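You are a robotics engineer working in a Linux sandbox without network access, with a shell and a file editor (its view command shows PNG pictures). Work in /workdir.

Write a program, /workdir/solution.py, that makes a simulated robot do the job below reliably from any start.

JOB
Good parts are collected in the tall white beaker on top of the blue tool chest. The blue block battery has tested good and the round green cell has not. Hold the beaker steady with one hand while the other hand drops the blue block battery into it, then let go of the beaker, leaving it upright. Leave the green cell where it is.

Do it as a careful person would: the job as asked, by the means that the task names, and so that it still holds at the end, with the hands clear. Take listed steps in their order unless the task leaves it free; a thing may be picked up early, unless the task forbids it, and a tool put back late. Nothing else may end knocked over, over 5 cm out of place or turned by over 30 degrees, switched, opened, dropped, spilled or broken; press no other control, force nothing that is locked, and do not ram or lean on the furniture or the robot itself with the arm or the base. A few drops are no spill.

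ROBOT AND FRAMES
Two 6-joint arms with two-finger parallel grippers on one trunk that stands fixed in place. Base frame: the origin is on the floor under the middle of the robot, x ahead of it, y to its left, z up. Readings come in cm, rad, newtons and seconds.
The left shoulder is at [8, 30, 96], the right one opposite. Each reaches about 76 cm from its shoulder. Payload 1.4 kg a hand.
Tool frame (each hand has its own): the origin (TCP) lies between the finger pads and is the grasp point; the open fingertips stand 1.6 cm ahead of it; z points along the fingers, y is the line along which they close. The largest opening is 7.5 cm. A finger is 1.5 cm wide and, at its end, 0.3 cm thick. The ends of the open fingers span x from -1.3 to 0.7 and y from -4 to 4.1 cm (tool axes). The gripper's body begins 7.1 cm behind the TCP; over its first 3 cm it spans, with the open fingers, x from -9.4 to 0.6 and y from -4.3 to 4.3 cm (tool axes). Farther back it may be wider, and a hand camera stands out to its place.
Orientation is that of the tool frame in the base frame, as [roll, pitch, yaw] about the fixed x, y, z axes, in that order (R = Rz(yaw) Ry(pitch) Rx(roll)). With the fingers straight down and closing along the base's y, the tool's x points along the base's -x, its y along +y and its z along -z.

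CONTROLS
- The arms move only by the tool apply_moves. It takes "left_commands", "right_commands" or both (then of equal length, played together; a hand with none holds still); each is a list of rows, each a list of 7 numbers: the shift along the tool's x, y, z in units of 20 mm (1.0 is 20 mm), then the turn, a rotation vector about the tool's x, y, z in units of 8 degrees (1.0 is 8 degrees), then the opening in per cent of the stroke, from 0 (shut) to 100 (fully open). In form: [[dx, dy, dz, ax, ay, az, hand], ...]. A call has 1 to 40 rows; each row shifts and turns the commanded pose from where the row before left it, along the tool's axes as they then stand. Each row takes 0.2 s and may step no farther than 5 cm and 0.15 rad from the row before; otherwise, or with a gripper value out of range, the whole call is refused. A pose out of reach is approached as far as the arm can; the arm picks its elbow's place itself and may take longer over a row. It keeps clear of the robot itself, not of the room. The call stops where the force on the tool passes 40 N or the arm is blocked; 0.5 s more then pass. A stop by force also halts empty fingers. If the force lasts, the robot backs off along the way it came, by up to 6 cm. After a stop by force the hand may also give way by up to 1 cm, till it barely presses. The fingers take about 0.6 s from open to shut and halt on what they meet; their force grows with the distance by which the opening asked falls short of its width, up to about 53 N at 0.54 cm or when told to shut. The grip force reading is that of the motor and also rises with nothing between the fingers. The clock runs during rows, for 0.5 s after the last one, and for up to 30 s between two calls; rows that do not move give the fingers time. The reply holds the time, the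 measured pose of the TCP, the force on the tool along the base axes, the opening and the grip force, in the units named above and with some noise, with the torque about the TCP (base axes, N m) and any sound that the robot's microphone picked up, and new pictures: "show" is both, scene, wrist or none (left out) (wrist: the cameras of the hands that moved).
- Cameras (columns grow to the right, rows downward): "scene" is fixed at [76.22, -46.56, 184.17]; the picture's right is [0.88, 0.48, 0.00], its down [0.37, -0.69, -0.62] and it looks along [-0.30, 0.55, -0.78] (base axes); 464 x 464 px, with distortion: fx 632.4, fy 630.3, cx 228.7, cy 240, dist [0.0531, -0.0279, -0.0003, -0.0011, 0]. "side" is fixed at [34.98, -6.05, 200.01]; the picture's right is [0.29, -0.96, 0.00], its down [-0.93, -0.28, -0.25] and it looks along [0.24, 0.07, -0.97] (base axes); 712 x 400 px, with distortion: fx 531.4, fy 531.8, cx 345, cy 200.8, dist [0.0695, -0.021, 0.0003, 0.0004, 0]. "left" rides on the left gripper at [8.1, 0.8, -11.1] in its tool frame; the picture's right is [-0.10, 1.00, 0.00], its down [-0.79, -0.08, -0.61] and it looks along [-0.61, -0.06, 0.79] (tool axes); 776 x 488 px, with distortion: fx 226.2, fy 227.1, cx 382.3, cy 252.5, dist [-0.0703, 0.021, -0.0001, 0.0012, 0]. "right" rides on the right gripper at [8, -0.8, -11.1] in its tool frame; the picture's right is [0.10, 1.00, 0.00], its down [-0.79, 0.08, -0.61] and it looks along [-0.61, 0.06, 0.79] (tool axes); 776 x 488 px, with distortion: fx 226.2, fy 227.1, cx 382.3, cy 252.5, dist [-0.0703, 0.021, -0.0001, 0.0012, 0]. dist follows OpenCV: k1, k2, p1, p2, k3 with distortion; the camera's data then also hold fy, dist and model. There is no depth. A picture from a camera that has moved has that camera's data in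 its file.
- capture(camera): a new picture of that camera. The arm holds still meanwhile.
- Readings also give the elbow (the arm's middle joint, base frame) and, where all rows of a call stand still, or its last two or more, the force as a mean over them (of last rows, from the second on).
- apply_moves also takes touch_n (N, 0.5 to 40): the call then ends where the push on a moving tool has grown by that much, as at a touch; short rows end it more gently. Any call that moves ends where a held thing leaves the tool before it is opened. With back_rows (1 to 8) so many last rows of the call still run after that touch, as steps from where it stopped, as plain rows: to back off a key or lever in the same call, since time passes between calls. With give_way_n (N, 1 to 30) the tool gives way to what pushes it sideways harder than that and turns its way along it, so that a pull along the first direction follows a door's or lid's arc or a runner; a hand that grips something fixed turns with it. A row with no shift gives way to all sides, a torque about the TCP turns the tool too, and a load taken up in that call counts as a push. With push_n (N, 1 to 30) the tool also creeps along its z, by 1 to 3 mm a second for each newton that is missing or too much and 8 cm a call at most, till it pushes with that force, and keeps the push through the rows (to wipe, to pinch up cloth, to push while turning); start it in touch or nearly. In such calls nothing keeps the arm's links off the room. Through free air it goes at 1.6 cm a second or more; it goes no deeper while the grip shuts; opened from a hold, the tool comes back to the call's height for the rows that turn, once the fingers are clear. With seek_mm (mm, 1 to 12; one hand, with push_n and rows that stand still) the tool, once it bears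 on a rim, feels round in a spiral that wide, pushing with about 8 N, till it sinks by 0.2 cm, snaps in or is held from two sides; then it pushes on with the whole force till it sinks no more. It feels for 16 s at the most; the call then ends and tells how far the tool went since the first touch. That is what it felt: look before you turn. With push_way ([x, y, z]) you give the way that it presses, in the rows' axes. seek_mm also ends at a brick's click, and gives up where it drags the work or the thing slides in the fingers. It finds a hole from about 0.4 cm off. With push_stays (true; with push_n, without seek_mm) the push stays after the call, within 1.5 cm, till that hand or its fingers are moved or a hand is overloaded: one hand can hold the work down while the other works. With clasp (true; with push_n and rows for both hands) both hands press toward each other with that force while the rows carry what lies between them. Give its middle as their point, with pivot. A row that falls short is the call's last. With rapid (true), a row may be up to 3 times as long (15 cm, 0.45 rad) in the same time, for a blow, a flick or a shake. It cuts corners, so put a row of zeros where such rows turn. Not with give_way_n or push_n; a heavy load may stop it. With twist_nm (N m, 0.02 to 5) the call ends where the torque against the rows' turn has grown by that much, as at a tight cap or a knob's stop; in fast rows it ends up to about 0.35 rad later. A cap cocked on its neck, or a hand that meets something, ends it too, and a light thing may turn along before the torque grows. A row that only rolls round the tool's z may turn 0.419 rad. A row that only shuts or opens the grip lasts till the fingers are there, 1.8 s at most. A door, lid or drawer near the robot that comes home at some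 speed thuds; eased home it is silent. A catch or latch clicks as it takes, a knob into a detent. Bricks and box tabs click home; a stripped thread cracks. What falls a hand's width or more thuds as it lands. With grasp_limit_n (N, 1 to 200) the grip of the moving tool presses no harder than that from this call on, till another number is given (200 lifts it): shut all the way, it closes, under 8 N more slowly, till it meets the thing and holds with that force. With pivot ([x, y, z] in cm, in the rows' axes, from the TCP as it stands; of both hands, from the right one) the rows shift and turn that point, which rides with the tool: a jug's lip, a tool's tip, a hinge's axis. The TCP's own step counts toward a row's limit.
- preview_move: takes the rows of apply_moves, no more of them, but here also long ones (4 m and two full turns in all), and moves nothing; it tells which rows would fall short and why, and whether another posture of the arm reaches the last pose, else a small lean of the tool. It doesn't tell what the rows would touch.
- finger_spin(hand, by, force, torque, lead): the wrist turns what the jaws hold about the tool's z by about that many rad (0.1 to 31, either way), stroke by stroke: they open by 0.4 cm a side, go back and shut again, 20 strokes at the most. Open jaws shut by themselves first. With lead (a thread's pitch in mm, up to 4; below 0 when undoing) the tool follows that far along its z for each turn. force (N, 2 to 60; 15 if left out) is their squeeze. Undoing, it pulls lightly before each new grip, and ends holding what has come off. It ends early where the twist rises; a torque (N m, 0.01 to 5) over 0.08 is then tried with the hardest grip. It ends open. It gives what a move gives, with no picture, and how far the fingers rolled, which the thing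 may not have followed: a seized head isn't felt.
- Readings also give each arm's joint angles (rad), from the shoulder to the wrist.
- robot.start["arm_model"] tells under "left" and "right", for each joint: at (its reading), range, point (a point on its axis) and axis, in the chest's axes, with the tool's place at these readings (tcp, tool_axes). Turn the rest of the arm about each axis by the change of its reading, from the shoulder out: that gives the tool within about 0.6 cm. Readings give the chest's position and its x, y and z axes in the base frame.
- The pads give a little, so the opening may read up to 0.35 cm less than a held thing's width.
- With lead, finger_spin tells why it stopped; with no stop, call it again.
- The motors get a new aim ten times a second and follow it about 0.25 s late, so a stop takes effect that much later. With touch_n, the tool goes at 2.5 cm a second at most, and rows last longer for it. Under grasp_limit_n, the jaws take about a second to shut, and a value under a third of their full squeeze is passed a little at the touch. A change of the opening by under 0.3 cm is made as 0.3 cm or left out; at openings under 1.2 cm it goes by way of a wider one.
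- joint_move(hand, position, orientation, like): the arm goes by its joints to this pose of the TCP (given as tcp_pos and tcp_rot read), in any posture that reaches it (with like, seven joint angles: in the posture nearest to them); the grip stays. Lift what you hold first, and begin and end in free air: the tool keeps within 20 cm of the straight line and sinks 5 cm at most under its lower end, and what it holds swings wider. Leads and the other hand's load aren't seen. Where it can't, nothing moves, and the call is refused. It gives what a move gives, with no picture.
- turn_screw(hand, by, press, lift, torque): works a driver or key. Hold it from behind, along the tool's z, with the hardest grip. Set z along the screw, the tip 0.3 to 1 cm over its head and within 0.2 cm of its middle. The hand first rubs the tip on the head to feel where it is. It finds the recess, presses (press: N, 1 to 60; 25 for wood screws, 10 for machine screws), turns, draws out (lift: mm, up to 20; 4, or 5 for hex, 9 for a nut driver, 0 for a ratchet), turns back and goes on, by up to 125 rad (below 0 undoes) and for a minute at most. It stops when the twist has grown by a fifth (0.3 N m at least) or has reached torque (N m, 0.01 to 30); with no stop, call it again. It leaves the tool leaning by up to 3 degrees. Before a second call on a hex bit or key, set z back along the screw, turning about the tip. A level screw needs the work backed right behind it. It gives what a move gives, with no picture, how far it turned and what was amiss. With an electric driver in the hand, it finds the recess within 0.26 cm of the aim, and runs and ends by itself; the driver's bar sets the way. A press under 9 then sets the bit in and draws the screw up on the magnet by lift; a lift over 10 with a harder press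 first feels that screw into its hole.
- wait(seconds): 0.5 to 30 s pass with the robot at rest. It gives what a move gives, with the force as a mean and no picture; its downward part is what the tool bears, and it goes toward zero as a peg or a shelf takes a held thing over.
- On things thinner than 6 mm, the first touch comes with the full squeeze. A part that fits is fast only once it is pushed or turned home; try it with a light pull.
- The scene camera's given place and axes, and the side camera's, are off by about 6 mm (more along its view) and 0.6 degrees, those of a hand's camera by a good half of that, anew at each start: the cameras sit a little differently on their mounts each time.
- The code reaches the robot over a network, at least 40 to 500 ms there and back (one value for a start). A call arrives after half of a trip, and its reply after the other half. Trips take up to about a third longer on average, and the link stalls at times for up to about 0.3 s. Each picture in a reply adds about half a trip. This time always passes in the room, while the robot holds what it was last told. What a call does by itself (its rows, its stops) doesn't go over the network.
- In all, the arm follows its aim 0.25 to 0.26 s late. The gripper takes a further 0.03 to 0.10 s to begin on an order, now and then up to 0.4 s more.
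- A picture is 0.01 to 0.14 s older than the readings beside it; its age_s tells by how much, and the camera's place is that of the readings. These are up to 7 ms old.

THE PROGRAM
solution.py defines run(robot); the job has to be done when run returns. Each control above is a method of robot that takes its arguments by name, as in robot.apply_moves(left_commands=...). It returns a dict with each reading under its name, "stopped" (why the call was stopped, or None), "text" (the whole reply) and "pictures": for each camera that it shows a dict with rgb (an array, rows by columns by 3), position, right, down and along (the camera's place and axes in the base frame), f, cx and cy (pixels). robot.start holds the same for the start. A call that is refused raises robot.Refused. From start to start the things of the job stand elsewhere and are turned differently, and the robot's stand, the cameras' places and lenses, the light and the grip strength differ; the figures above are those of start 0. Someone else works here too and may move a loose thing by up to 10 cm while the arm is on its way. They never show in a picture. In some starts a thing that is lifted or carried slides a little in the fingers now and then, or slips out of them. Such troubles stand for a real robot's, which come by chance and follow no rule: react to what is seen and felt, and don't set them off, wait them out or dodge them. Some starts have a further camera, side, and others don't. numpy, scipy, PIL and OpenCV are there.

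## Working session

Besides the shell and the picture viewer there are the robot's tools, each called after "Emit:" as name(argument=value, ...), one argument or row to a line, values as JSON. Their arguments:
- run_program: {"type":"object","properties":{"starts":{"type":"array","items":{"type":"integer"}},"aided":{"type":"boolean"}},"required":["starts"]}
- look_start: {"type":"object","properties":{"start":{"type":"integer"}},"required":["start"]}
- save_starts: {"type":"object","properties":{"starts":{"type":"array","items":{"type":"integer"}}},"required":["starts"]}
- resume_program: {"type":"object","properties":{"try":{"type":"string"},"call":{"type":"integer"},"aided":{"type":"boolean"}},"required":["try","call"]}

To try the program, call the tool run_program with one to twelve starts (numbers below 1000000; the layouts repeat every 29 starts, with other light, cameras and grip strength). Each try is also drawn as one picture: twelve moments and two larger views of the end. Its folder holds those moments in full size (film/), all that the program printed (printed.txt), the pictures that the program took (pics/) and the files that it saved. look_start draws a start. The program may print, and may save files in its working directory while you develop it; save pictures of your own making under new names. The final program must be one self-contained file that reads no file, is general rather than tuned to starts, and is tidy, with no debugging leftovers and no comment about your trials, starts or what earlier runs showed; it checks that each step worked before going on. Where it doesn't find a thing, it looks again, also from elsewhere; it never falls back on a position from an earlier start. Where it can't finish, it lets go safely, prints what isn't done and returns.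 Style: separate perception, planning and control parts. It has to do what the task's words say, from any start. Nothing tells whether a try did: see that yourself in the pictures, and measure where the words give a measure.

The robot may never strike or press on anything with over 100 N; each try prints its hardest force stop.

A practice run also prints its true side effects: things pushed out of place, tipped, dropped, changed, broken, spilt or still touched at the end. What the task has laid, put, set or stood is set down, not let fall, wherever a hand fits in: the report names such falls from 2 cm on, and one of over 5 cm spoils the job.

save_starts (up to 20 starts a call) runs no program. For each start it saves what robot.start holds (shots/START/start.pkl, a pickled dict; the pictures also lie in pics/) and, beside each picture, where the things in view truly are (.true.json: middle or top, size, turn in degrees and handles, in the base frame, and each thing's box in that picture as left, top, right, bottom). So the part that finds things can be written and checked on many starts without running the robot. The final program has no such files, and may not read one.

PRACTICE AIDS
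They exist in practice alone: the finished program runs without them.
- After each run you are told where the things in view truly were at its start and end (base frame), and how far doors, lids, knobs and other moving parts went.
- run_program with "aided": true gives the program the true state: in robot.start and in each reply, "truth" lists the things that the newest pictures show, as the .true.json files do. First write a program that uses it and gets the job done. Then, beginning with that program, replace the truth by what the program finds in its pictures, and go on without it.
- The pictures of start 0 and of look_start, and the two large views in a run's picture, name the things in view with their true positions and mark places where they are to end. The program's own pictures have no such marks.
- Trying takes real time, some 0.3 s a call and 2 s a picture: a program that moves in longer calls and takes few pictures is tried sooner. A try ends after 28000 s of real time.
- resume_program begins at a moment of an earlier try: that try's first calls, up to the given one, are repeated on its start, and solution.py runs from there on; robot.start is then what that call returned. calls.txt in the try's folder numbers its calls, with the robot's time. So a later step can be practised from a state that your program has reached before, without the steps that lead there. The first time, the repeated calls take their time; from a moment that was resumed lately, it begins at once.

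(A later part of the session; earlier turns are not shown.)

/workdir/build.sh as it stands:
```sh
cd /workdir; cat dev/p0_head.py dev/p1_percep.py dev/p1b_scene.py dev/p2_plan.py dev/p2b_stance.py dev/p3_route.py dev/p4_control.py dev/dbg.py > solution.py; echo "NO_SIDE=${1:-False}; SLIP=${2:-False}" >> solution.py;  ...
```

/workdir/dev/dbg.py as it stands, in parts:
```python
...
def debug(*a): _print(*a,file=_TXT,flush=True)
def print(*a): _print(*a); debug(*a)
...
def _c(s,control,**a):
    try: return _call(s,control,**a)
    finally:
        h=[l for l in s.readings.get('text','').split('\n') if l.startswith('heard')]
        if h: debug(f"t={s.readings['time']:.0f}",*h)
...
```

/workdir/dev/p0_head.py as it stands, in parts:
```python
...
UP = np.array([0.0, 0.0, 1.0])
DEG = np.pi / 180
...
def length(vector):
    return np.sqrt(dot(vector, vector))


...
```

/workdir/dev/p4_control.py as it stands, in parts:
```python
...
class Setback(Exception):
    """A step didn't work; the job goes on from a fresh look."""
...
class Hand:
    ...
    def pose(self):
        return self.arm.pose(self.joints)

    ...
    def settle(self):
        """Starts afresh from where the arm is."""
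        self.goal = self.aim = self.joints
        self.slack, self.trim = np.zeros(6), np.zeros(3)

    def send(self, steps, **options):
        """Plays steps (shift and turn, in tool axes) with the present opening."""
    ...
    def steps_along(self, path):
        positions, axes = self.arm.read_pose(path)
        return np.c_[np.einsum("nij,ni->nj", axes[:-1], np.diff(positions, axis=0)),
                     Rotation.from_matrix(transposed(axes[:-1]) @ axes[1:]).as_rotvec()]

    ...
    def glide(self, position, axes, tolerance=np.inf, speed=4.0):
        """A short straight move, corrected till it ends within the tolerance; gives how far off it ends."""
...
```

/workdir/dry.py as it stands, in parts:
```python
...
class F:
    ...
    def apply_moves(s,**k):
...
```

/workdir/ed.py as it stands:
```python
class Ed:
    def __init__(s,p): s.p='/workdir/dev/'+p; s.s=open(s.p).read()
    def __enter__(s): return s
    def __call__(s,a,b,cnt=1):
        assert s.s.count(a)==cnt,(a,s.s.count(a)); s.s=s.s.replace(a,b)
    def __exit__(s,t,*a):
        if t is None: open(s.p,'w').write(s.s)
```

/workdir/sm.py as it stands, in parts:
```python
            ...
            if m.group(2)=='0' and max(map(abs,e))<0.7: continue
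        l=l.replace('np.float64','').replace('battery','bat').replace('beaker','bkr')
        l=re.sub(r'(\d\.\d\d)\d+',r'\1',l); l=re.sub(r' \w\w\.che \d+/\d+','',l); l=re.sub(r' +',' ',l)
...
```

```bash
cd /workdir && cat slide.py; python3 slide.py 'runs/021*' | head -30;  python3 slide.py 'runs/01[78]*' | head -60
```

```text
from lib import *
for run in sorted(glob.glob(sys.argv[1])):
    L=pickle.load(open(run+'/log.pkl','rb')); A=arms_of(L[0][1]); o=[]; bt=[]
    for e in L:
        if e[0]=='view' and e[1] in SIDES and e[4]:
            q,w=e[3][e[1]]; tb=[t for t in e[4] if t['name']=='block battery']
            bt+=[t['tilt'] for t in e[4] if t['name']=='water beaker']
            if tb and 1.2<w<3 and tb[0]['centre'][2]>100:
                p,R=A[e[1]].read_pose(q); o.append('%s t%d/%d'%(((np.array(tb[0]['centre'])-p)@R).round(1),tb[0]['tilt'],np.arccos(-R[2,2])/DEG))
    print(run[5:],'bkr tilt',max(bt),*o)
021_start206 bkr tilt 1 [2.4 0.  1.9] t14/63 [ 2.7 -0.2  1.7] t13/64 [ 2.7 -0.3  1.7] t13/64
021_start213 bkr tilt 1 [-2.6 -1.6 -1.3] t132/104 [-4.6 -1.1 -1.7] t135/104 [-2.4 -1.2 -2.1] t134/106
017_start100 bkr tilt 3 [-0.1 -0.1  1.7] t18/71 [-0.1 -0.1  1.8] t18/71 [ 0.1 -0.1  1.8] t17/71
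017_start101 bkr tilt 3 [0.4 0.2 0.4] t39/98 [ 0.5 -0.1  0.3] t38/97 [ 0.5 -0.1  0.2] t39/98
017_start102 bkr tilt 1 [0.7 0.8 0.4] t28/98 [0.7 0.6 0.3] t28/97 [1.1 0.9 0.2] t27/98
017_start103 bkr tilt 2 [ 2.7 -0.5  0.9] t19/101 [ 2.8 -0.9  0.8] t18/100 [ 2.6 -0.6  0.8] t18/100
017_start108 bkr tilt 2 [1.1 0.  0.7] t11/72 [ 1.3 -0.3  0.6] t11/72 [ 1.2 -0.2  0.6] t12/72
017_start109 bkr tilt 1 [1.3 0.2 1.1] t25/80 [1.5 0.2 1.1] t24/80 [1.7 0.1 1.1] t24/81
017_start110 bkr tilt 1 [-0.6  0.7  0.3] t6/60 [-0.7  0.6  0.2] t7/61 [-0.5  0.6  0.3] t7/61
017_start62 bkr tilt 1 [-0.3  0.3  1.7] t13/70 [-0.3  0.3  1.7] t13/70 [-0.4  0.3  1.7] t14/71
017_start87 bkr tilt 1 [0.1 0.3 1.6] t21/71 [0.2 0.4 1.6] t19/70 [0.3 0.3 1.6] t19/71
017_start90 bkr tilt 0 [ 1.4 -0.6  2. ] t1/66 [1.7 0.2 0.7] t38/99 [1.7 0.2 0.6] t38/99 [1.9 0.1 0.6] t37/99
017_start92 bkr tilt 1 [ 1.3 -0.2  0.9] t1/61 [3.8 0.7 1.1] t20/83 [3.8 0.5 0.9] t20/83 [3.9 0.6 1. ] t19/83
017_start96 bkr tilt 1 [0.6 0.1 0.4] t1/60 [ 0.7 -0.5  0.3] t18/87 [ 0.6 -0.3  0.3] t18/87 [ 0.7 -0.6  0.2] t18/87
018_start111 bkr tilt 0 [ 3.3 -0.6  2.2] t15/74 [ 3.3 -0.7  2.2] t15/73 [ 3.3 -0.8  2.2] t15/74
018_start112 bkr tilt 2 [ 1.7 -0.4  0.4] t1/72 [ 2.  -0.2  0.4] t2/73 [ 1.8 -0.6  0.3] t3/73
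018_start113 bkr tilt 2 [ 0.9 -0.2  0.5] t0/59 [4.6 2.  1.5] t33/102 [4.5 1.9 1.5] t33/102 [4.7 2.  1.6] t32/102
018_start114 bkr tilt 2 [ 4.5 -2.   0.1] t23/104 [ 4.6 -2.  -0.1] t24/105 [ 4.8 -2.  -0. ] t22/103
018_start115 bkr tilt 1 [1.4 0.1 1.3] t24/90 [1.6 0.2 1.3] t24/90 [1.5 0.2 1.3] t24/90
018_start117 bkr tilt 1 [1.5 0.1 1.7] t24/70 [1.5 0.  1.8] t23/70 [1.6 0.  1.8] t24/71
018_start120 bkr tilt 1 [-0.4  0.3  1.2] t16/70 [-0.3  0.3  1.3] t14/70 [-0.3  0.3  1.2] t15/70
018_start16 bkr tilt 1 [ 0.1 -0.2  2.8] t5/40 [1.1 0.  1. ] t0/58 [ 4.2 -0.6  1. ] t19/91 [ 4.3 -1.1  1. ] t20/92 [ 4.4 -1.   0.9] t18/91
018_start19 bkr tilt 1 [ 1.  -0.1  0.3] t22/72 [ 1.  -0.   0.3] t21/72 [ 1.  -0.1  0.3] t22/73
018_start33 bkr tilt 1 [-1.1  0.2  2.1] t13/70 [-1.   0.2  2.1] t10/70 [-0.9  0.3  2.1] t9/70
018_start38 bkr tilt 1 [0.8 0.  0. ] t1/59 [ 0.2 -0.8  0.7] t29/87 [ 0.3 -0.4  0.7] t29/88 [ 0.3 -0.3  0.6] t29/88
018_start9 bkr tilt 2 [1.7 0.1 0.5] t1/60 [ 0.2 -0.3  0.8] t29/88 [ 0.1 -0.6  0.7] t30/88 [ 0.1 -0.6  0.6] t30/88
```

```bash
cd /workdir && cat > slide2.py <<'E'
import re,glob,sys
for run in sorted(glob.glob('runs/01[4-9]*')+glob.glob('runs/02[1-9]*')):
    try: L=open(run+'/log.txt').read().split('\n')
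    except: continue
    pick=None; last=None; o=[]
    for l in L:
        m=re.search(r'TRUE battery \[([^\]]*)\] y(-?\d+) t(\d+)',l)
        if m: last=(float(m.group(1).split(',')[2]),int(m.group(3)))
        if m and 'chest seen' in l and pick and pick[2]==0: o.append(f'[relay w{pick[0]:.1f} z{last[0]} t{last[1]}]'); pick=None
        m=re.search(r'battery width ([\d.]+) tilt ([\d.]+) cost ([\d.]+)',l)
        if m and last: pick=(float(m.group(1)),float(m.group(2)),last[1],float(m.group(3)))
        m=re.search(r'room in mouth.*tilt ([\d.]+)',l)
        if m and pick and pick[2]==0: o.append(f'w{pick[0]:.1f} c{pick[3]:.1f} dt{last[1]-abs(float(m.group(1))-pick[1]):+.0f}')
    print(run[5:],*o,end=' | ')
E
python3 slide2.py; echo; sed -E 's/ (sc|si|le|ri)\.(bea|bat|che) [0-9]+\/[0-9]+//g; s/np.float64//g' runs/021_start206/log.txt | cut -c1-200 | tail -42
```

```text
015_start10 [relay w2.6 z101.4 t1] w1.7 c0.0 dt-0 | 015_start28 [relay w1.7 z101.4 t1] w1.7 c0.0 dt-1 | 016_start59 w1.7 c0.1 dt+8 | 016_start60 w1.7 c0.0 dt-2 | 016_start62 | 016_start64 w1.7 c1.2 dt-1 | 016_start65 w1.7 c0.2 dt-1 | 016_start66 w2.6 c1.5 dt-1 | 016_start69 w1.7 c0.1 dt-1 | 016_start70 w1.7 c0.2 dt+0 | 016_start75 w2.7 c1.2 dt-1 | 016_start76 w1.7 c1.5 dt-2 | 016_start77 w1.7 c1.2 dt-12 | 016_start78 w1.7 c0.0 dt+16 | 017_start100 w2.6 c4.0 dt-0 | 017_start101 w1.7 c0.2 dt-0 | 017_start102 w1.7 c0.4 dt-2 | 017_start103 [relay w3.0 z101.9 t1] w1.7 c1.3 dt-1 | 017_start108 w2.6 c0.3 dt-0 | 017_start109 w1.7 c0.5 dt-2 | 017_start110 w1.7 c0.1 dt-1 | 017_start62 w1.7 c7.4 dt-3 | 017_start87 w2.6 c2.4 dt-3 | 017_start90 [relay w2.6 z101.4 t1] w2.6 c0.3 dt-2 | 017_start92 [relay w1.7 z101.4 t1] w1.7 c0.0 dt-2 | 017_start96 [relay w1.7 z101.4 t1] w1.7 c0.1 dt-2 | 018_start111 w1.7 c0.1 dt+3 |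 018_start112 w2.6 c0.7 dt+1 | 018_start113 [relay w1.7 z101.5 t0] w1.7 c2.2 dt-2 | 018_start114 w2.6 c0.9 dt-2 | 018_start115 w1.7 c2.2 dt-1 | 018_start117 w1.7 c0.2 dt+2 | 018_start120 w1.7 c5.7 dt-2 | 018_start16 [relay w3.0 z100.9 t5] [relay w2.6 z101.4 t0] w2.6 c1.5 dt+8 | 018_start19 w1.7 c0.2 dt+0 | 018_start33 w1.7 c7.5 dt-8 | 018_start38 [relay w1.7 z101.5 t1] w1.7 c0.0 dt-1 | 018_start9 [relay w1.7 z100.8 t1] w1.7 c0.0 dt-0 | 019_start0 | 019_start1 [relay w1.7 z101.0 t1] w1.7 c0.2 dt-1 | 019_start11 | 019_start12 | 019_start13 | 019_start14 | 019_start2 | 019_start3 | 019_start4 | 019_start6 w1.7 c5.9 dt+0 | 019_start7 | 019_start8 | 021_start206 [relay w2.6 z99.7 t12] w2.6 c3.7 dt+1 | 021_start213 [relay w2.6 z99.5 t27] | 
t=294 look right chest seen beache: bea [ 58.22 -15.52] TRUE battery [55.4, -24.7, 98.5] y107 t4  beaker [58.4, -15.4, 102.5] y-172 t0
glide right 0 err [ 0.37 -0.05  1.7 ] trim [-0.05 -0.11  1.  ] [-1.5, 0.1, 10.3]
glide right 1 err [ 0.62 -0.01  1.58] trim [-0.26 -0.06 -0.22] [0.4, -1.1, 11.6]
glide right 2 err [0.6  0.05 1.68] trim [-0.58 -0.04 -1.  ] [-0.3, -1.0, 10.2]
glide right 0 err [-1.01  0.02 -1.73] trim [-0.83 -0.07 -1.  ] [4.4, 0.5, 2.3]
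route right 1 4.0
t=316 look all  seen batbeache: bea [ 58.17 -15.47] bat [ 57.72 -24.58] 110 4.45 TRUE battery [57.9, -24.5, 98.4] y103 t0  beaker [58.4, -15.4, 102.5] y-172 t0
('left', (8.412704852887922), 'relay', None, 'shift', array([0., 0., 0.]))
route left 1 4.0
t=330 look left beaker seen batbeache: bea [ 58.09 -15.38] bat [ 57.66 -24.53] 110 4.45 TRUE battery [57.9, -24.5, 98.4] y103 t0  beaker [58.4, -15.4, 102.5] y-172 t0
route left 1 4.0
t=337 look left beaker seen batbeache: bea [ 58.11 -15.39] bat [ 57.68 -24.54] 109 4.45 TRUE battery [57.9, -24.5, 98.4] y103 t0  beaker [58.4, -15.4, 102.5] y-172 t0
glide left 0 err [-0.05  0.25  0.44] trim [0. 0. 0.] [-5.8, 3.1, -2.4]
t=343 look left beaker seen batbeache: bea [ 58.11 -15.4 ] bat [ 57.69 -24.55] 109 4.45 TRUE battery [57.9, -24.5, 98.4] y103 t0  beaker [58.4, -15.4, 102.5] y-172 t0
glide left 0 err [-0.05  0.03  0.13] trim [ 0.03 -0.15 -0.27] [-7.2, 6.6, -2.7]
pinch width 0.41 16.9 expected 1.0762025406255766 tilt 78.0
t=354 look left beaker seen batbeache: bea [ 59.01 -16.21] bat [ 57.69 -24.54] 109 4.45 TRUE battery [57.9, -24.5, 98.4] y103 t0  beaker [59.3, -16.3, 102.6] y-157 t1
held plan ((3.1181711651862543), array([0., 0., 0.]))
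route right 1 4.0
Setback: the right hand didn't get where it was sent.
t=369 look all  seen batbeache: bea [ 59.04 -16.17] bat [ 57.66 -24.5 ] 107 4.45 TRUE battery [57.9, -24.5, 98.4] y103 t0  beaker [59.4, -16.2, 102.6] y-157 t1
held plan ((4.145100861888191), array([0., 0., 0.]))
route right 1 4.0
t=377 look right battery seen batbeache: bea [ 59.07 -16.17] bat [ 57.67 -24.53] 107 4.45 TRUE battery [57.9, -24.5, 98.4] y103 t0  beaker [59.4, -16.2, 102.6] y-157 t1
route right 1 4.0
t=384 look right battery seen batbeache: bea [ 59.08 -16.16] bat [ 57.67 -24.55] 107 4.45 TRUE battery [57.9, -24.5, 98.4] y103 t0  beaker [59.4, -16.2, 102.6] y-157 t1
glide right 0 err [ 0.02 -0.06  0.38] trim [0. 0. 0.] [-4.3, -1.3, -0.6]
battery width 2.58 tilt 75.0 cost 3.7161128893380875
glide right 0 err [-0.06 -0.05 -0.06] trim [-0.01  0.03 -0.23] [2.2, 1.4, -4.3]
route right 2 1.5
t=403 look right beaker seen beache: bea [ 59.08 -16.17] TRUE battery [55.2, -22.4, 112.6] y149 t14  beaker [59.4, -16.2, 102.6] y-157 t1
route right 2 4.0
t=410 look right beaker seen beache: bea [ 59.09 -16.13] TRUE battery [58.1, -18.0, 112.4] y149 t13  beaker [59.5, -16.2, 102.6] y-157 t1
glide right 0 err [ 0.12 -0.03  0.  ] trim [ 0.03  0.06 -0.14] [6.8, -0.1, 3.4]
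t=416 look right beaker seen beache: bea [ 59.14 -16.26] TRUE battery [59.2, -17.0, 108.6] y149 t13  beaker [59.5, -16.2, 102.6] y-157 t1
room in mouth 2.271789950097321 cost 0.22713548368623201 tilt 63.0
t=421 heard: thud
glide right 0 err [-0.29 -0.03  0.14] trim [-0.05  0.06 -0.12] [-7.6, -0.2, -4.7]
route right 1 4.0
glide left 0 err [ 0.02  0.07 -0.87] trim [ 0.05 -0.14 -0.29] [0.3, 0.6, -1.8]
route left 1 4.0
Not done: the battery was dropped in, but the beaker isn't known to be as it should (the right hand didn't get where it was sent).
```

```bash
cd /workdir && cat > solution.py <<'E'
def run(robot):
    def go(rows):
        r=robot.apply_moves(left_commands=rows); print([k for k in r if 'left' not in k and 'right' not in k], r['stopped'], r['left_tcp_pos'], '\n', '\n'.join(l for l in r['text'].split('\n') if not l.startswith(('left_','right_','chest')))[:700]); return r
    go([[1,0,0,0,0,0,100]]*5)
    go([[0,1,-1,0,0,0,100]]*10)
    go([[0,2,0,0,0,0,100]]*12)
    go([[0,-2,0,0,0,0,100]]*12)
    go([[0,0,0,0,0,0,100]]*2)
E
```

```text
(no output)
```

Emit:
run_program(
  starts=[0],
  aided=true,
)

```text
start 0: the program ran to its end; ended at 8 s after 5 calls; force stops 0; side effects: none; picture: runs/022_start0/film.png
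truly, at the start (base frame, cm): block battery middle [65.2, -7.9, 98.4], turned -64.0 degrees; water beaker middle [61.7, 3.1, 102.5], turned 5.0 degrees; rechargeable cell middle [60.0, 14.9, 96.7], turned -90.0 degrees; top tool chest drawer middle [66.1, 5.0, 87.2], slid to 0.0 (shut 0.0, open 37.5); second tool chest drawer middle [66.1, 5.0, 77.9], slid to 0.0 (shut 0.0, open 37.5); third tool chest drawer middle [66.1, 5.0, 68.5], slid to 0.0 (shut 0.0, open 37.5)
truly, at the end (base frame, cm): block battery middle [65.2, -7.9, 98.4], turned -64.0 degrees; water beaker middle [61.7, 3.1, 102.5], turned 5.0 degrees; rechargeable cell middle [60.0, 14.9, 96.7], turned -90.0 degrees; top tool chest drawer middle [66.1, 5.0, 87.2], slid to 0.0 (shut 0.0, open 37.5); second tool chest drawer middle [66.1, 5.0, 77.9], slid to 0.0 (shut 0.0, open 37.5)
truly, parts that move: top tool chest drawer slides from 0 (shut) to 375 (open) mm: 0 at the start, 0 to 0 on the way, 0 at the end; second tool chest drawer slides from 0 (shut) to 375 (open) mm: 0 at the start, 0 to 0 on the way, 0 at the end; third tool chest drawer slides from 0 (shut) to 375 (open) mm: 0 at the start, 0 to 0 on the way, 0 at the end; brass wool slides from 0 (shut) to 12 (open) mm: -0 at the start, -0 to -0 on the way, -0 at the end
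['stopped', 'text', 'time', 'chest position', 'chest axes', 'truth', 'pictures'] None [29.92, 30.06, 88.4] 
 time: 1.7
left joints allow a turn about the tool's z of: [2.094, -2.094]
['stopped', 'text', 'time', 'chest position', 'chest axes', 'truth', 'pictures'] None [29.77, 44.67, 103.23] 
 time: 3.9
left hand out of reach, approached as far as the arm can: row 8 (row 8: joint 4 at its end (1 is at the shoulder); short by 1.9 cm and 0.0 rad)
left joints allow a turn about the tool's z of: [1.571, -2.618]
['stopped', 'text', 'time', 'chest position', 'chest axes', 'truth', 'pictures'] None [29.76, 47.55, 103.07] 
 time: 4.7
left hand out of reach, approached as far as the arm can: row 1 (row 1: joint 4 at its end (1 is at the shoulder); short by 1.1 cm and 0.0 rad)
left joints allow a turn about the tool's z of: [1.396, -2.793]
['stopped', 'text', 'time', 'chest position', 'chest axes', 'truth', 'pictures'] None [29.46, 8.52, 102.45] 
 time: 7.4
left hand out of reach, approached as far as the arm can: row 10 (row 10: joint 4 at its end (1 is at the shoulder); short by 1.1 cm and 0.0 rad)
left joints allow a turn about the tool's z of: [0.349, -1.396]
['stopped', 'text', 'time', 'chest position', 'chest axes', 'truth', 'pictures'] None [29.42, 8.49, 102.43] 
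 time: 8.4
left joints allow a turn about the tool's z of: [0.349, -1.396]
```

```bash
cd /workdir && cp old/final1.py solution.py
```

```text
(no output)
```

```bash
cd /workdir && cat > turn.py <<'E'
import re,glob,sys,numpy as np
R=[]
for run in sorted(sum((glob.glob(p) for p in sys.argv[1:]),[])):
    try: L=open(run+'/log.txt').read().split('\n')
    except: continue
    last=None; pin=None; est=None; g=None
    for l in L:
        m=re.search(r'glide (\w+) \d err \[([^\]]*)\]',l)
        if m: g=(m.group(1),m.group(2))
        m=re.search(r'  ?beaker \[([^\]]*)\] y(-?\d+) t(\d+)',l)
        if m:
            now=(np.array(eval('['+m.group(1)+']'))[:2],int(m.group(2)))
            if pin: R.append((pin[2],run[5:],pin[3][0],'w',pin[0],'exp %.2f'%pin[1],'turn',(now[1]-last[1]+180)%360-180,'shift',(now[0]-last[0]).round(1),'err',pin[3][1])); pin=None
            last=now
        m=re.search(r'pinch width ([\d.]+) [\d.]+ expected ([\d.]+) tilt ([\d.]+)',l)
        if m: pin=(float(m.group(1)),float(m.group(2)),round(float(m.group(3))),g)
for r in sorted(R,key=lambda r:r[0]): print(*r)
E
python3 turn.py 'runs/01[5-9]*' 'runs/021*' | awk '$1>=66'; python3 turn.py 'runs/01[5-9]*' 'runs/021*' | awk '$1<66{printf "%s:%s ",$1,$9}'
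```

```text
66 016_start65 left w 0.95 exp 1.02 turn 2 shift [0.1 0.1] err -0.02  0.06  0.18
66 017_start110 left w 0.84 exp 1.02 turn 2 shift [ 0.1 -0.1] err  0.    0.07 -0.05
66 018_start112 left w 0.83 exp 1.02 turn 3 shift [ 0.5 -0.2] err -0.03 -0.05  0.04
66 018_start117 left w 1.03 exp 1.02 turn -4 shift [0.  0.3] err  0.03 -0.05 -0.18
66 018_start120 left w 0.96 exp 1.02 turn -1 shift [0.  0.1] err -0.15  0.04 -0.08
66 019_start2 left w 0.97 exp 1.02 turn 0 shift [0.2 0.1] err -0.09 -0.05  0.1 
69 016_start59 left w 0.99 exp 1.12 turn -3 shift [0.2 0.1] err -0.08  0.03 -0.08
69 016_start62 left w 0.58 exp 1.12 turn 13 shift [ 0.9 -0.9] err 0.   0.04 0.38
69 017_start62 left w 1.01 exp 1.12 turn 0 shift [ 0.  -0.1] err  0.07  0.09 -0.07
69 018_start33 left w 0.94 exp 1.12 turn 1 shift [ 0.1 -0.1] err 0.06 0.01 0.18
69 019_start1 left w 0.66 exp 1.12 turn 9 shift [ 0.7 -0.9] err -0.07 -0.1   0.14
69 019_start4 left w 1.01 exp 1.12 turn 1 shift [ 0.2 -0.2] err  0.05 -0.13  0.22
72 016_start75 left w 0.93 exp 1.12 turn 0 shift [0.2 0. ] err -0.19  0.02  0.16
72 017_start100 left w 0.68 exp 1.12 turn 5 shift [ 0.6 -0.4] err 0.05 0.16 0.12
72 019_start13 left w 0.66 exp 1.12 turn 5 shift [ 0.6 -0.3] err -0.05 -0.02  0.11
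75 016_start60 left w 0.66 exp 1.11 turn 11 shift [ 0.5 -0.6] err -0.06  0.13  0.  
75 016_start64 left w 0.7 exp 1.11 turn 7 shift [ 0.5 -0.4] err  0.   -0.03  0.06
75 016_start78 left w 0.67 exp 1.11 turn 9 shift [ 0.5 -0.6] err -0.02  0.01  0.06
75 017_start101 left w 0.62 exp 1.11 turn 9 shift [ 1.2 -0.5] err -0.04 -0.03  0.19
75 018_start9 right w 0.7 exp 1.11 turn -4 shift [0.3 0.3] err -0.01 -0.07  0.23
75 019_start6 left w 0.96 exp 1.11 turn -4 shift [ 0.1 -0.1] err -0.1   0.03 -0.16
78 018_start113 right w 0.48 exp 1.08 turn -13 shift [1.4 0.8] err -0.09 -0.09  0.35
78 019_start14 left w 1.15 exp 1.08 turn 0 shift [0.1 0.2] err  0.13  0.11 -0.11
78 019_start3 left w 0.59 exp 1.08 turn 10 shift [ 0.9 -0.6] err  0.02 -0.02  0.1 
78 021_start206 left w 0.41 exp 1.08 turn 15 shift [ 0.9 -0.9] err -0.05  0.03  0.13
81 018_start115 left w 0.73 exp 1.04 turn 2 shift [ 0.5 -0.3] err  0.19 -0.15 -0.16
45:2 45:0 45:-1 45:0 45:-1 45:1 54:-1 54:0 57:-2 57:-1 57:1 57:0 60:2 60:5 60:0 63:2 63:0 63:-1 63:1 63:-1 63:0 63:3 63:2 63:-2 63:1 63:1 
```

```bash
cd /workdir && ls runs/020_start206/pics | grep png | grep left | tr '\n' ' '; echo; ls runs/021_start206/pics | grep png | grep left | tr '\n' ' '; python3 - <<'E'
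import cv2,numpy as np,glob
ims=[]
for r in ('020','021'):
    fs=sorted(glob.glob(f'/workdir/runs/{r}_start206/pics/*_left.png'))[-2:]
    ims.append(np.hstack([(255*(cv2.imread(f)[60:400,150:650]/255.)**.7).astype(np.uint8) for f in fs]))
cv2.imwrite('/workdir/v/m.png',cv2.resize(np.vstack(ims),None,fx=1.4,fy=1.4,interpolation=cv2.INTER_CUBIC))
E
```

```text
000_left.png 008_left.png 173_left.png 178_left.png 182_left.png 186_left.png 191_left.png 
000_left.png 008_left.png 180_left.png 185_left.png 189_left.png 193_left.png 198_left.png 
```

View /workdir/v/m.png

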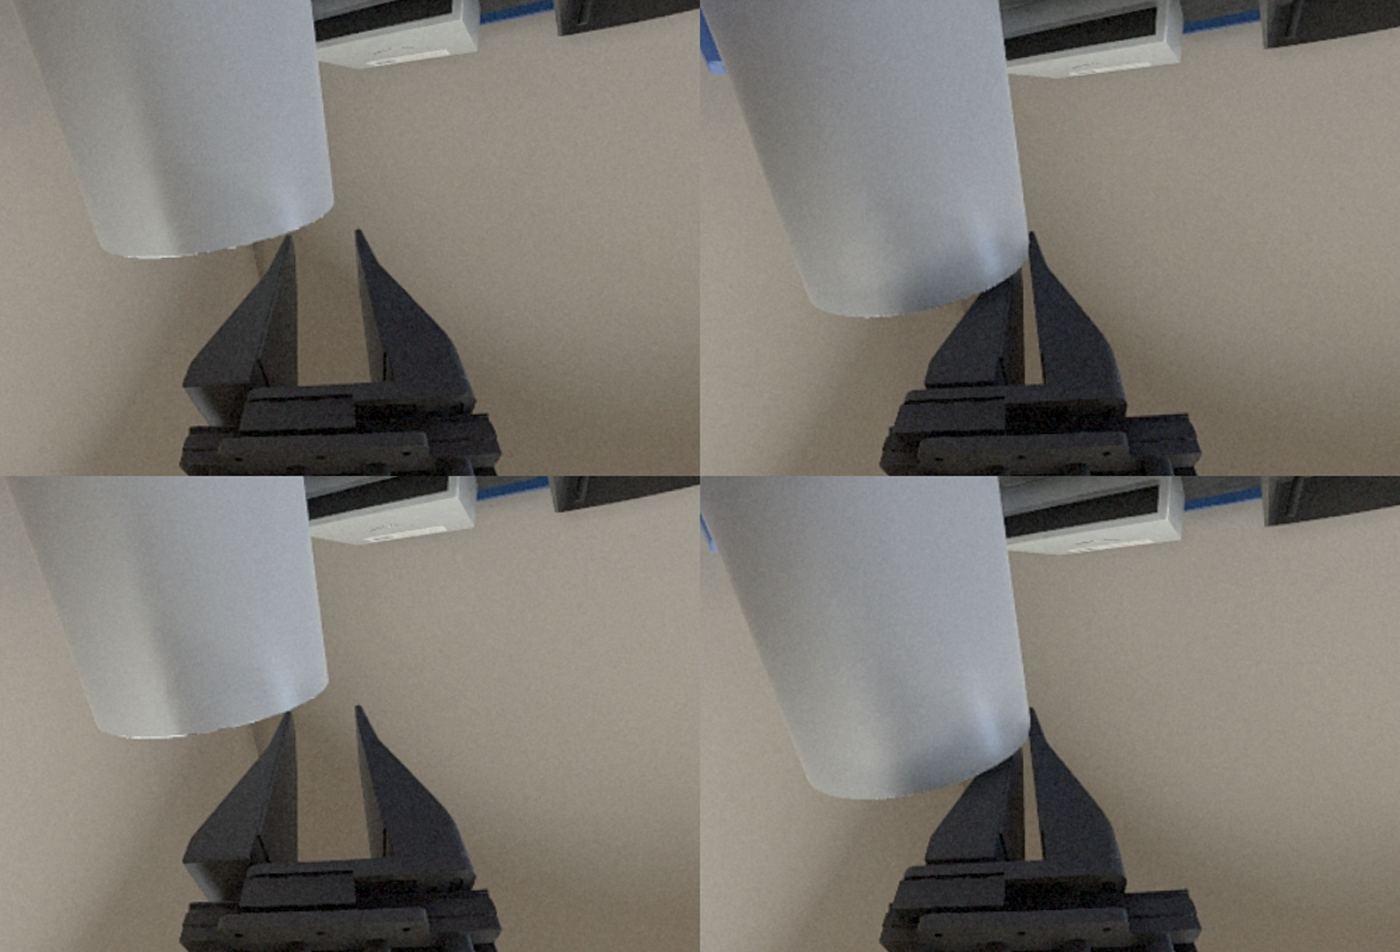

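```bash
cd /workdir && python3 - <<'E'
from ed import Ed
with Ed('p4_control.py') as r:
    r('''            raise Setback(f"a move was stopped: {reply['stopped']}")
''','''            raise Setback(f"a move was stopped: {reply['stopped']}")
        if "hand out of reach" in reply.get("text", ""):
            raise Setback("a move ended at the limit of the arm's reach")
''')
    r('''    SAG = np.array([0, -0.15, -0.1, -0.1, 0, 0]) * DEG
''','''    SAG = np.array([0, -0.15, -0.1, -0.1, 0, 0]) * DEG
    MOST_LAG = 1.8                  # a hand that ends farther from its goal has met something
''')
    r('''        """Starts afresh from where the arm is."""
''','''        """Starts afresh from where the arm is, as the robot does when a move ends early."""
''')
    r('''        self.goal, self.aim = corners[-1], aims[-1]
        if length(self.arm.pose(self.goal)[0] - self.pose()[0]) > 3:
            self.send(self.steps_along(np.array(aims[::-1])))
            self.settle()
            raise Setback(f"the {self.side} hand didn't get where it was sent")
''','''        if self.lag(corners[-1]) > 3:
            self.send(self.steps_along(np.array(aims[::-1])))
            if self.lag(self.goal) > self.MOST_LAG + 0.5:
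                self.settle()
            raise Setback(f"the {self.side} hand didn't get where it was sent")
        self.goal, self.aim = corners[-1], aims[-1]

    def lag(self, joints):
        return length(self.arm.pose(joints)[0] - self.pose()[0])
''')
    r('''            self.trim = np.clip(0.8 * self.trim + 0.6 * miss, -1, 1)
            if length(miss) < tolerance:
                break
        return length(miss)
''','''            if self.lag(self.goal) > self.MOST_LAG:
                break
            self.trim = np.clip(0.8 * self.trim + 0.6 * miss, -1, 1)
            if length(miss) < tolerance:
                break
        return length(miss)

    def touch_down(self, position, axes):
        """Lowers a load to a pose in short steps, and less far where it has slid in the fingers and lands early."""
        trim, top = self.trim, self.arm.pose(self.goal)[0][2] - position[2]
        for height in np.linspace(top, -0.2, 1 + max(round(top), 1))[1:]:
            before = self.pose()[0]
            self.glide(position + height * UP, axes, speed=2.5)
            if self.pose()[0][2] > before[2] - 0.25:
                break
        if self.pose()[0][2] > position[2] + 0.4:
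            debug('EARLY LANDING', self.pose()[0][2] - position[2])
            self.trim = trim
            self.glide(self.pose()[0] - 0.3 * UP, axes, speed=2.5)
''')
    r('''        hand.glide(position + shift - 0.1 * UP, axes, 0.4, speed=2)
''','''        hand.touch_down(position + shift, axes)
''')
    r('''        hand.glide(down.position - 0.1 * UP, down.axes, 0.4, speed=2.5)
''','''        hand.touch_down(down.position, down.axes)
''')
E
python3 - <<'E'
s=open('/workdir/dev/dbg.py').read()
s=s.replace("if l.startswith('heard')]","if l.startswith('heard') or 'out of reach' in l]")
open('/workdir/dev/dbg.py','w').write(s)
E
sh build.sh False False
```

```text
(no output)
```

Emit:
run_program(
  starts=[206,213,218,219,229,230,231,235,237,241,242,244],
  aided=true,
)

```text
start 206: the program ran to its end; ended at 202 s after 89 calls; force stops 0; side effects: none; picture: runs/023_start206/film.png
truly, at the start (base frame, cm): block battery middle [57.6, -24.1, 98.4], turned 104.0 degrees; water beaker middle [58.4, -15.4, 102.5], turned -172.0 degrees; rechargeable cell middle [60.0, 5.5, 96.7], turned -90.0 degrees; top tool chest drawer middle [66.1, 5.0, 87.2], slid to 0.0 (shut 0.0, open 37.5); second tool chest drawer middle [66.1, 5.0, 77.9], slid to 0.0 (shut 0.0, open 37.5); third tool chest drawer middle [66.1, 5.0, 68.5], slid to 0.0 (shut 0.0, open 37.5)
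truly, at the end (base frame, cm): block battery middle [58.9, -16.0, 98.8], turned 34.0 degrees; water beaker middle [58.5, -15.3, 102.5], turned -174.0 degrees; rechargeable cell middle [60.0, 5.5, 96.7], turned -90.0 degrees
truly, parts that move: top tool chest drawer slides from 0 (shut) to 375 (open) mm: 0 at the start, 0 to 0 on the way, 0 at the end; second tool chest drawer slides from 0 (shut) to 375 (open) mm: 0 at the start, 0 to 0 on the way, 0 at the end; third tool chest drawer slides from 0 (shut) to 375 (open) mm: 0 at the start, 0 to 0 on the way, 0 at the end; fourth tool chest drawer slides from 0 (shut) to 375 (open) mm: 0 at the start, 0 to 0 on the way, 0 at the end
Done: the battery is in the beaker, which stands upright and free.

start 213: the program ran to its end; ended at 170 s after 89 calls; force stops 0; side effects: none; picture: runs/023_start213/film.png
truly, at the start (base frame, cm): block battery middle [59.0, -17.0, 98.4], turned -94.0 degrees; water beaker middle [68.2, -15.6, 102.5], turned 108.0 degrees; rechargeable cell middle [60.0, 6.0, 96.7], turned -90.0 degrees; top tool chest drawer middle [66.1, 5.0, 87.2], slid to 0.0 (shut 0.0, open 37.5); second tool chest drawer middle [66.1, 5.0, 77.9], slid to 0.0 (shut 0.0, open 37.5); third tool chest drawer middle [66.1, 5.0, 68.5], slid to 0.0 (shut 0.0, open 37.5)
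truly, at the end (base frame, cm): block battery middle [70.0, -16.7, 97.7], turned 130.0 degrees; water beaker middle [68.8, -15.2, 102.5], turned 107.0 degrees; rechargeable cell middle [60.0, 6.0, 96.7], turned -90.0 degrees
truly, parts that move: top tool chest drawer slides from 0 (shut) to 375 (open) mm: 0 at the start, 0 to 0 on the way, 0 at the end; second tool chest drawer slides from 0 (shut) to 375 (open) mm: 0 at the start, 0 to 0 on the way, 0 at the end; third tool chest drawer slides from 0 (shut) to 375 (open) mm: 0 at the start, 0 to 0 on the way, 0 at the end; fourth tool chest drawer slides from 0 (shut) to 375 (open) mm: 0 at the start, 0 to 0 on the way, 0 at the end
Done: the battery is in the beaker, which stands upright and free.

start 218: the program ran to its end; ended at 184 s after 90 calls; force stops 0; side effects: none; picture: runs/023_start218/film.png
truly, at the start (base frame, cm): block battery middle [47.3, 25.5, 98.4], turned -114.0 degrees; water beaker middle [52.9, 37.6, 102.5], turned 146.0 degrees; rechargeable cell middle [29.3, 48.5, 96.7], turned -45.0 degrees; top tool chest drawer middle [39.7, 46.8, 87.2], slid to 0.0 (shut 0.0, open 37.5); console top shell middle [43.4, 66.9, 97.9], turned -42.0 degrees; second tool chest drawer middle [39.7, 46.8, 77.9], slid to 0.0 (shut 0.0, open 37.5); third tool chest drawer middle [39.7, 46.8, 68.5], slid to 0.0 (shut 0.0, open 37.5)
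truly, at the end (base frame, cm): block battery middle [59.8, 29.9, 98.8], turned -133.0 degrees; water beaker middle [59.0, 29.9, 102.5], turned 145.0 degrees; rechargeable cell middle [29.3, 48.5, 96.7], turned -45.0 degrees; top tool chest drawer middle [39.7, 46.8, 87.2], slid to 0.0 (shut 0.0, open 37.5); console top shell middle [43.4, 66.9, 97.9], turned -42.0 degrees; disc drive middle [69.9, 44.5, 98.0], turned -50.0 degrees; second tool chest drawer middle [39.7, 46.8, 77.9], slid to 0.0 (shut 0.0, open 37.5)
truly, parts that move: top tool chest drawer slides from 0 (shut) to 375 (open) mm: 0 at the start, 0 to 0 on the way, 0 at the end; second tool chest drawer slides from 0 (shut) to 375 (open) mm: 0 at the start, 0 to 0 on the way, 0 at the end; third tool chest drawer slides from 0 (shut) to 375 (open) mm: 0 at the start, 0 to 0 on the way, 0 at the end
Setback: the things don't stand as they did.
Done: the battery is in the beaker, which stands upright and free.

start 219: the program ran to its end; ended at 176 s after 87 calls; force stops 0; side effects: none; picture: runs/023_start219/film.png
truly, at the start (base frame, cm): block battery middle [63.1, 33.9, 98.4], turned 42.0 degrees; water beaker middle [47.9, 29.6, 102.5], turned 155.0 degrees; rechargeable cell middle [32.9, 44.9, 96.7], turned -45.0 degrees; top tool chest drawer middle [36.1, 50.3, 87.2], slid to 0.0 (shut 0.0, open 37.5); second tool chest drawer middle [36.1, 50.3, 77.9], slid to 0.0 (shut 0.0, open 37.5); console top shell middle [47.0, 63.3, 97.9], turned -42.0 degrees; third tool chest drawer middle [36.1, 50.3, 68.5], slid to 0.0 (shut 0.0, open 37.5); disc drive middle [66.4, 48.0, 98.0], turned -50.0 degrees
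truly, at the end (base frame, cm): block battery middle [48.6, 31.1, 99.1], turned 55.0 degrees; water beaker middle [48.0, 29.6, 102.5], turned 153.0 degrees; rechargeable cell middle [32.9, 44.9, 96.7], turned -45.0 degrees; top tool chest drawer middle [36.1, 50.3, 87.2], slid to 0.0 (shut 0.0, open 37.5); console top shell middle [47.0, 63.3, 97.9], turned -42.0 degrees; disc drive middle [66.4, 48.1, 98.0], turned -50.0 degrees; second tool chest drawer middle [36.1, 50.3, 77.9], slid to 0.0 (shut 0.0, open 37.5)
truly, parts that move: top tool chest drawer slides from 0 (shut) to 375 (open) mm: 0 at the start, 0 to 0 on the way, 0 at the end; second tool chest drawer slides from 0 (shut) to 375 (open) mm: 0 at the start, 0 to 0 on the way, 0 at the end; third tool chest drawer slides from 0 (shut) to 375 (open) mm: 0 at the start, 0 to 0 on the way, 0 at the end; fourth tool chest drawer slides from 0 (shut) to 375 (open) mm: 0 at the start, 0 to 0 on the way, 0 at the end
Done: the battery is in the beaker, which stands upright and free.

start 229: the program ran to its end; ended at 180 s after 86 calls; force stops 0; side effects: none; picture: runs/023_start229/film.png
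truly, at the start (base frame, cm): block battery middle [62.1, -25.1, 98.4], turned -176.0 degrees; water beaker middle [71.0, -7.4, 102.5], turned 73.0 degrees; rechargeable cell middle [65.0, 12.6, 96.7], turned -90.0 degrees; top tool chest drawer middle [71.1, 5.0, 87.2], slid to 0.0 (shut 0.0, open 37.5); second tool chest drawer middle [71.1, 5.0, 77.9], slid to 0.0 (shut 0.0, open 37.5); third tool chest drawer middle [71.1, 5.0, 68.5], slid to 0.0 (shut 0.0, open 37.5)
truly, at the end (base frame, cm): block battery middle [73.2, -6.3, 97.7], turned -155.0 degrees; water beaker middle [71.8, -6.9, 102.5], turned 66.0 degrees; rechargeable cell middle [65.0, 12.6, 96.7], turned -90.0 degrees
truly, parts that move: top tool chest drawer slides from 0 (shut) to 375 (open) mm: 0 at the start, 0 to 0 on the way, 0 at the end; second tool chest drawer slides from 0 (shut) to 375 (open) mm: 0 at the start, 0 to 0 on the way, 0 at the end; third tool chest drawer slides from 0 (shut) to 375 (open) mm: 0 at the start, 0 to 0 on the way, 0 at the end; fourth tool chest drawer slides from 0 (shut) to 375 (open) mm: 0 at the start, 0 to 0 on the way, 0 at the end
Done: the battery is in the beaker, which stands upright and free.

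start 230: the program ran to its end; ended at 137 s after 75 calls; force stops 0; side effects: none; picture: runs/023_start230/film.png
truly, at the start (base frame, cm): block battery middle [55.5, 19.0, 98.4], turned -46.0 degrees; water beaker middle [50.5, 36.6, 102.5], turned 133.0 degrees; rechargeable cell middle [33.3, 44.5, 96.7], turned -45.0 degrees; top tool chest drawer middle [39.7, 46.8, 87.2], slid to 0.0 (shut 0.0, open 37.5); console top shell middle [47.4, 62.9, 97.9], turned -42.0 degrees; second tool chest drawer middle [39.7, 46.8, 77.9], slid to 0.0 (shut 0.0, open 37.5); third tool chest drawer middle [39.7, 46.8, 68.5], slid to 0.0 (shut 0.0, open 37.5)
truly, at the end (base frame, cm): block battery middle [49.1, 35.8, 99.0], turned -32.0 degrees; water beaker middle [50.6, 37.2, 102.5], turned 131.0 degrees; rechargeable cell middle [33.3, 44.5, 96.7], turned -45.0 degrees; console top shell middle [47.4, 62.9, 97.9], turned -42.0 degrees; top tool chest drawer middle [39.7, 46.8, 87.2], slid to 0.0 (shut 0.0, open 37.5); disc drive middle [69.9, 44.5, 98.0], turned -50.0 degrees; second tool chest drawer middle [39.7, 46.8, 77.9], slid to 0.0 (shut 0.0, open 37.5)
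truly, parts that move: top tool chest drawer slides from 0 (shut) to 375 (open) mm: 0 at the start, 0 to 0 on the way, 0 at the end; second tool chest drawer slides from 0 (shut) to 375 (open) mm: 0 at the start, 0 to 0 on the way, 0 at the end; third tool chest drawer slides from 0 (shut) to 375 (open) mm: 0 at the start, 0 to 0 on the way, 0 at the end
Done: the battery is in the beaker, which stands upright and free.

start 231: the program ran to its end; ended at 218 s after 88 calls; force stops 0; side effects: none; picture: runs/023_start231/film.png
truly, at the start (base frame, cm): block battery middle [62.0, -16.2, 98.4], turned -170.0 degrees; water beaker middle [69.5, -1.6, 102.5], turned -21.0 degrees; rechargeable cell middle [61.5, 25.0, 96.7], turned -90.0 degrees; top tool chest drawer middle [71.1, 10.0, 87.2], slid to 0.0 (shut 0.0, open 37.5); second tool chest drawer middle [71.1, 10.0, 77.9], slid to 0.0 (shut 0.0, open 37.5); third tool chest drawer middle [71.1, 10.0, 68.5], slid to 0.0 (shut 0.0, open 37.5)
truly, at the end (base frame, cm): block battery middle [70.9, -2.0, 98.8], turned 130.0 degrees; water beaker middle [69.7, -1.4, 102.5], turned -22.0 degrees; rechargeable cell middle [61.5, 25.0, 96.7], turned -90.0 degrees
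truly, parts that move: top tool chest drawer slides from 0 (shut) to 375 (open) mm: 0 at the start, 0 to 0 on the way, 0 at the end; second tool chest drawer slides from 0 (shut) to 375 (open) mm: 0 at the start, 0 to 0 on the way, 0 at the end; third tool chest drawer slides from 0 (shut) to 375 (open) mm: 0 at the start, 0 to 0 on the way, 0 at the end; fourth tool chest drawer slides from 0 (shut) to 375 (open) mm: 0 at the start, 0 to 0 on the way, 0 at the end
Done: the battery is in the beaker, which stands upright and free.

start 235: the program ran to its end; ended at 202 s after 102 calls; force stops 0; side effects: none; picture: runs/023_start235/film.png
truly, at the start (base frame, cm): block battery middle [57.6, -24.1, 98.4], turned 104.0 degrees; water beaker middle [58.4, -15.4, 102.5], turned -172.0 degrees; rechargeable cell middle [60.0, 5.5, 96.7], turned -90.0 degrees; top tool chest drawer middle [66.1, 5.0, 87.2], slid to 0.0 (shut 0.0, open 37.5); second tool chest drawer middle [66.1, 5.0, 77.9], slid to 0.0 (shut 0.0, open 37.5); third tool chest drawer middle [66.1, 5.0, 68.5], slid to 0.0 (shut 0.0, open 37.5)
truly, at the end (base frame, cm): water beaker middle [64.9, -16.9, 102.5], turned -173.0 degrees; rechargeable cell middle [60.0, 5.5, 96.7], turned -90.0 degrees
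truly, parts that move: top tool chest drawer slides from 0 (shut) to 375 (open) mm: 0 at the start, 0 to 0 on the way, 0 at the end; second tool chest drawer slides from 0 (shut) to 375 (open) mm: 0 at the start, 0 to 0 on the way, 0 at the end; third tool chest drawer slides from 0 (shut) to 375 (open) mm: 0 at the start, 0 to 0 on the way, 0 at the end; fourth tool chest drawer slides from 0 (shut) to 375 (open) mm: 0 at the start, 0 to 0 on the way, 0 at the end
Setback: the things don't stand as they did.
Done: the battery is in the beaker, which stands upright and free.

start 237: the program ran to its end; ended at 191 s after 87 calls; force stops 0; side effects: none; picture: runs/023_start237/film.png
truly, at the start (base frame, cm): block battery middle [61.9, -26.4, 98.4], turned 24.0 degrees; water beaker middle [59.5, -15.8, 102.5], turned 7.0 degrees; rechargeable cell middle [60.0, 12.6, 96.7], turned -90.0 degrees; top tool chest drawer middle [66.1, 5.0, 87.2], slid to 0.0 (shut 0.0, open 37.5); second tool chest drawer middle [66.1, 5.0, 77.9], slid to 0.0 (shut 0.0, open 37.5); third tool chest drawer middle [66.1, 5.0, 68.5], slid to 0.0 (shut 0.0, open 37.5)
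truly, at the end (base frame, cm): block battery middle [60.7, -15.9, 98.8], turned -38.0 degrees; water beaker middle [59.7, -15.6, 102.5], turned 7.0 degrees; rechargeable cell middle [60.0, 12.6, 96.7], turned -90.0 degrees
truly, parts that move: top tool chest drawer slides from 0 (shut) to 375 (open) mm: 0 at the start, 0 to 0 on the way, 0 at the end; second tool chest drawer slides from 0 (shut) to 375 (open) mm: 0 at the start, 0 to 0 on the way, 0 at the end; third tool chest drawer slides from 0 (shut) to 375 (open) mm: 0 at the start, 0 to 0 on the way, 0 at the end; fourth tool chest drawer slides from 0 (shut) to 375 (open) mm: 0 at the start, 0 to 0 on the way, 0 at the end
Done: the battery is in the beaker, which stands upright and free.

start 241: the program ran to its end; ended at 308 s after 121 calls; force stops 0; side effects: none; picture: runs/023_start241/film.png
truly, at the start (base frame, cm): block battery middle [61.4, -27.2, 98.4], turned 4.0 degrees; water beaker middle [64.4, -11.4, 102.5], turned 6.0 degrees; rechargeable cell middle [65.0, 9.5, 96.7], turned -90.0 degrees; top tool chest drawer middle [71.1, 5.0, 87.2], slid to 0.0 (shut 0.0, open 37.5); second tool chest drawer middle [71.1, 5.0, 77.9], slid to 0.0 (shut 0.0, open 37.5); third tool chest drawer middle [71.1, 5.0, 68.5], slid to 0.0 (shut 0.0, open 37.5)
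truly, at the end (base frame, cm): block battery middle [65.7, -11.8, 97.7], turned -18.0 degrees; water beaker middle [64.5, -11.4, 102.5], turned 10.0 degrees; rechargeable cell middle [65.0, 9.5, 96.7], turned -90.0 degrees
truly, parts that move: top tool chest drawer slides from 0 (shut) to 375 (open) mm: 0 at the start, 0 to 0 on the way, 0 at the end; second tool chest drawer slides from 0 (shut) to 375 (open) mm: 0 at the start, 0 to 0 on the way, 0 at the end; third tool chest drawer slides from 0 (shut) to 375 (open) mm: 0 at the start, 0 to 0 on the way, 0 at the end; fourth tool chest drawer slides from 0 (shut) to 375 (open) mm: 0 at the start, 0 to 0 on the way, 0 at the end
Setback: the left hand can't get at the battery.
Done: the battery is in the beaker, which stands upright and free.

start 242: the program ran to its end; ended at 179 s after 87 calls; force stops 0; side effects: none; picture: runs/023_start242/film.png
truly, at the start (base frame, cm): block battery middle [59.0, -17.0, 98.4], turned -94.0 degrees; water beaker middle [68.2, -15.6, 102.5], turned 108.0 degrees; rechargeable cell middle [60.0, 6.0, 96.7], turned -90.0 degrees; top tool chest drawer middle [66.1, 5.0, 87.2], slid to 0.0 (shut 0.0, open 37.5); second tool chest drawer middle [66.1, 5.0, 77.9], slid to 0.0 (shut 0.0, open 37.5); third tool chest drawer middle [66.1, 5.0, 68.5], slid to 0.0 (shut 0.0, open 37.5)
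truly, at the end (base frame, cm): block battery middle [69.6, -18.0, 98.8], turned -30.0 degrees; water beaker middle [68.5, -16.0, 102.5], turned 110.0 degrees; rechargeable cell middle [60.0, 6.0, 96.7], turned -90.0 degrees
truly, parts that move: top tool chest drawer slides from 0 (shut) to 375 (open) mm: 0 at the start, 0 to 0 on the way, 0 at the end; second tool chest drawer slides from 0 (shut) to 375 (open) mm: 0 at the start, 0 to 0 on the way, 0 at the end; third tool chest drawer slides from 0 (shut) to 375 (open) mm: 0 at the start, 0 to 0 on the way, 0 at the end; fourth tool chest drawer slides from 0 (shut) to 375 (open) mm: 0 at the start, 0 to 0 on the way, 0 at the end
Done: the battery is in the beaker, which stands upright and free.

start 244: the program ran to its end; ended at 158 s after 76 calls; force stops 0; side effects: none; picture: runs/023_start244/film.png
truly, at the start (base frame, cm): block battery middle [57.1, -10.6, 98.4], turned 28.0 degrees; water beaker middle [49.7, 9.1, 102.5], turned -77.0 degrees; rechargeable cell middle [50.0, 26.1, 96.7], turned -90.0 degrees; top tool chest drawer middle [56.1, 15.0, 87.2], slid to 0.0 (shut 0.0, open 37.5); second tool chest drawer middle [56.1, 15.0, 77.9], slid to 0.0 (shut 0.0, open 37.5); third tool chest drawer middle [56.1, 15.0, 68.5], slid to 0.0 (shut 0.0, open 37.5); fourth tool chest drawer middle [56.1, 15.0, 59.2], slid to 0.0 (shut 0.0, open 37.5); console top shell middle [73.0, 29.1, 97.9], turned -87.0 degrees; disc drive middle [75.9, -8.0, 98.0], turned -95.0 degrees
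truly, at the end (base frame, cm): block battery middle [53.6, 1.1, 98.8], turned 49.0 degrees; water beaker middle [53.1, 0.5, 102.5], turned -77.0 degrees; rechargeable cell middle [50.0, 26.1, 96.7], turned -90.0 degrees; top tool chest drawer middle [56.1, 15.0, 87.2], slid to 0.0 (shut 0.0, open 37.5); console top shell middle [73.0, 29.1, 97.9], turned -87.0 degrees
truly, parts that move: top tool chest drawer slides from 0 (shut) to 375 (open) mm: 0 at the start, 0 to 0 on the way, 0 at the end; second tool chest drawer slides from 0 (shut) to 375 (open) mm: 0 at the start, 0 to 0 on the way, 0 at the end; third tool chest drawer slides from 0 (shut) to 375 (open) mm: 0 at the start, 0 to 0 on the way, 0 at the end; fourth tool chest drawer slides from 0 (shut) to 375 (open) mm: 0 at the start, 0 to 0 on the way, 0 at the end
Setback: the things don't stand as they did.
Done: the battery is in the beaker, which stands upright and free.
```

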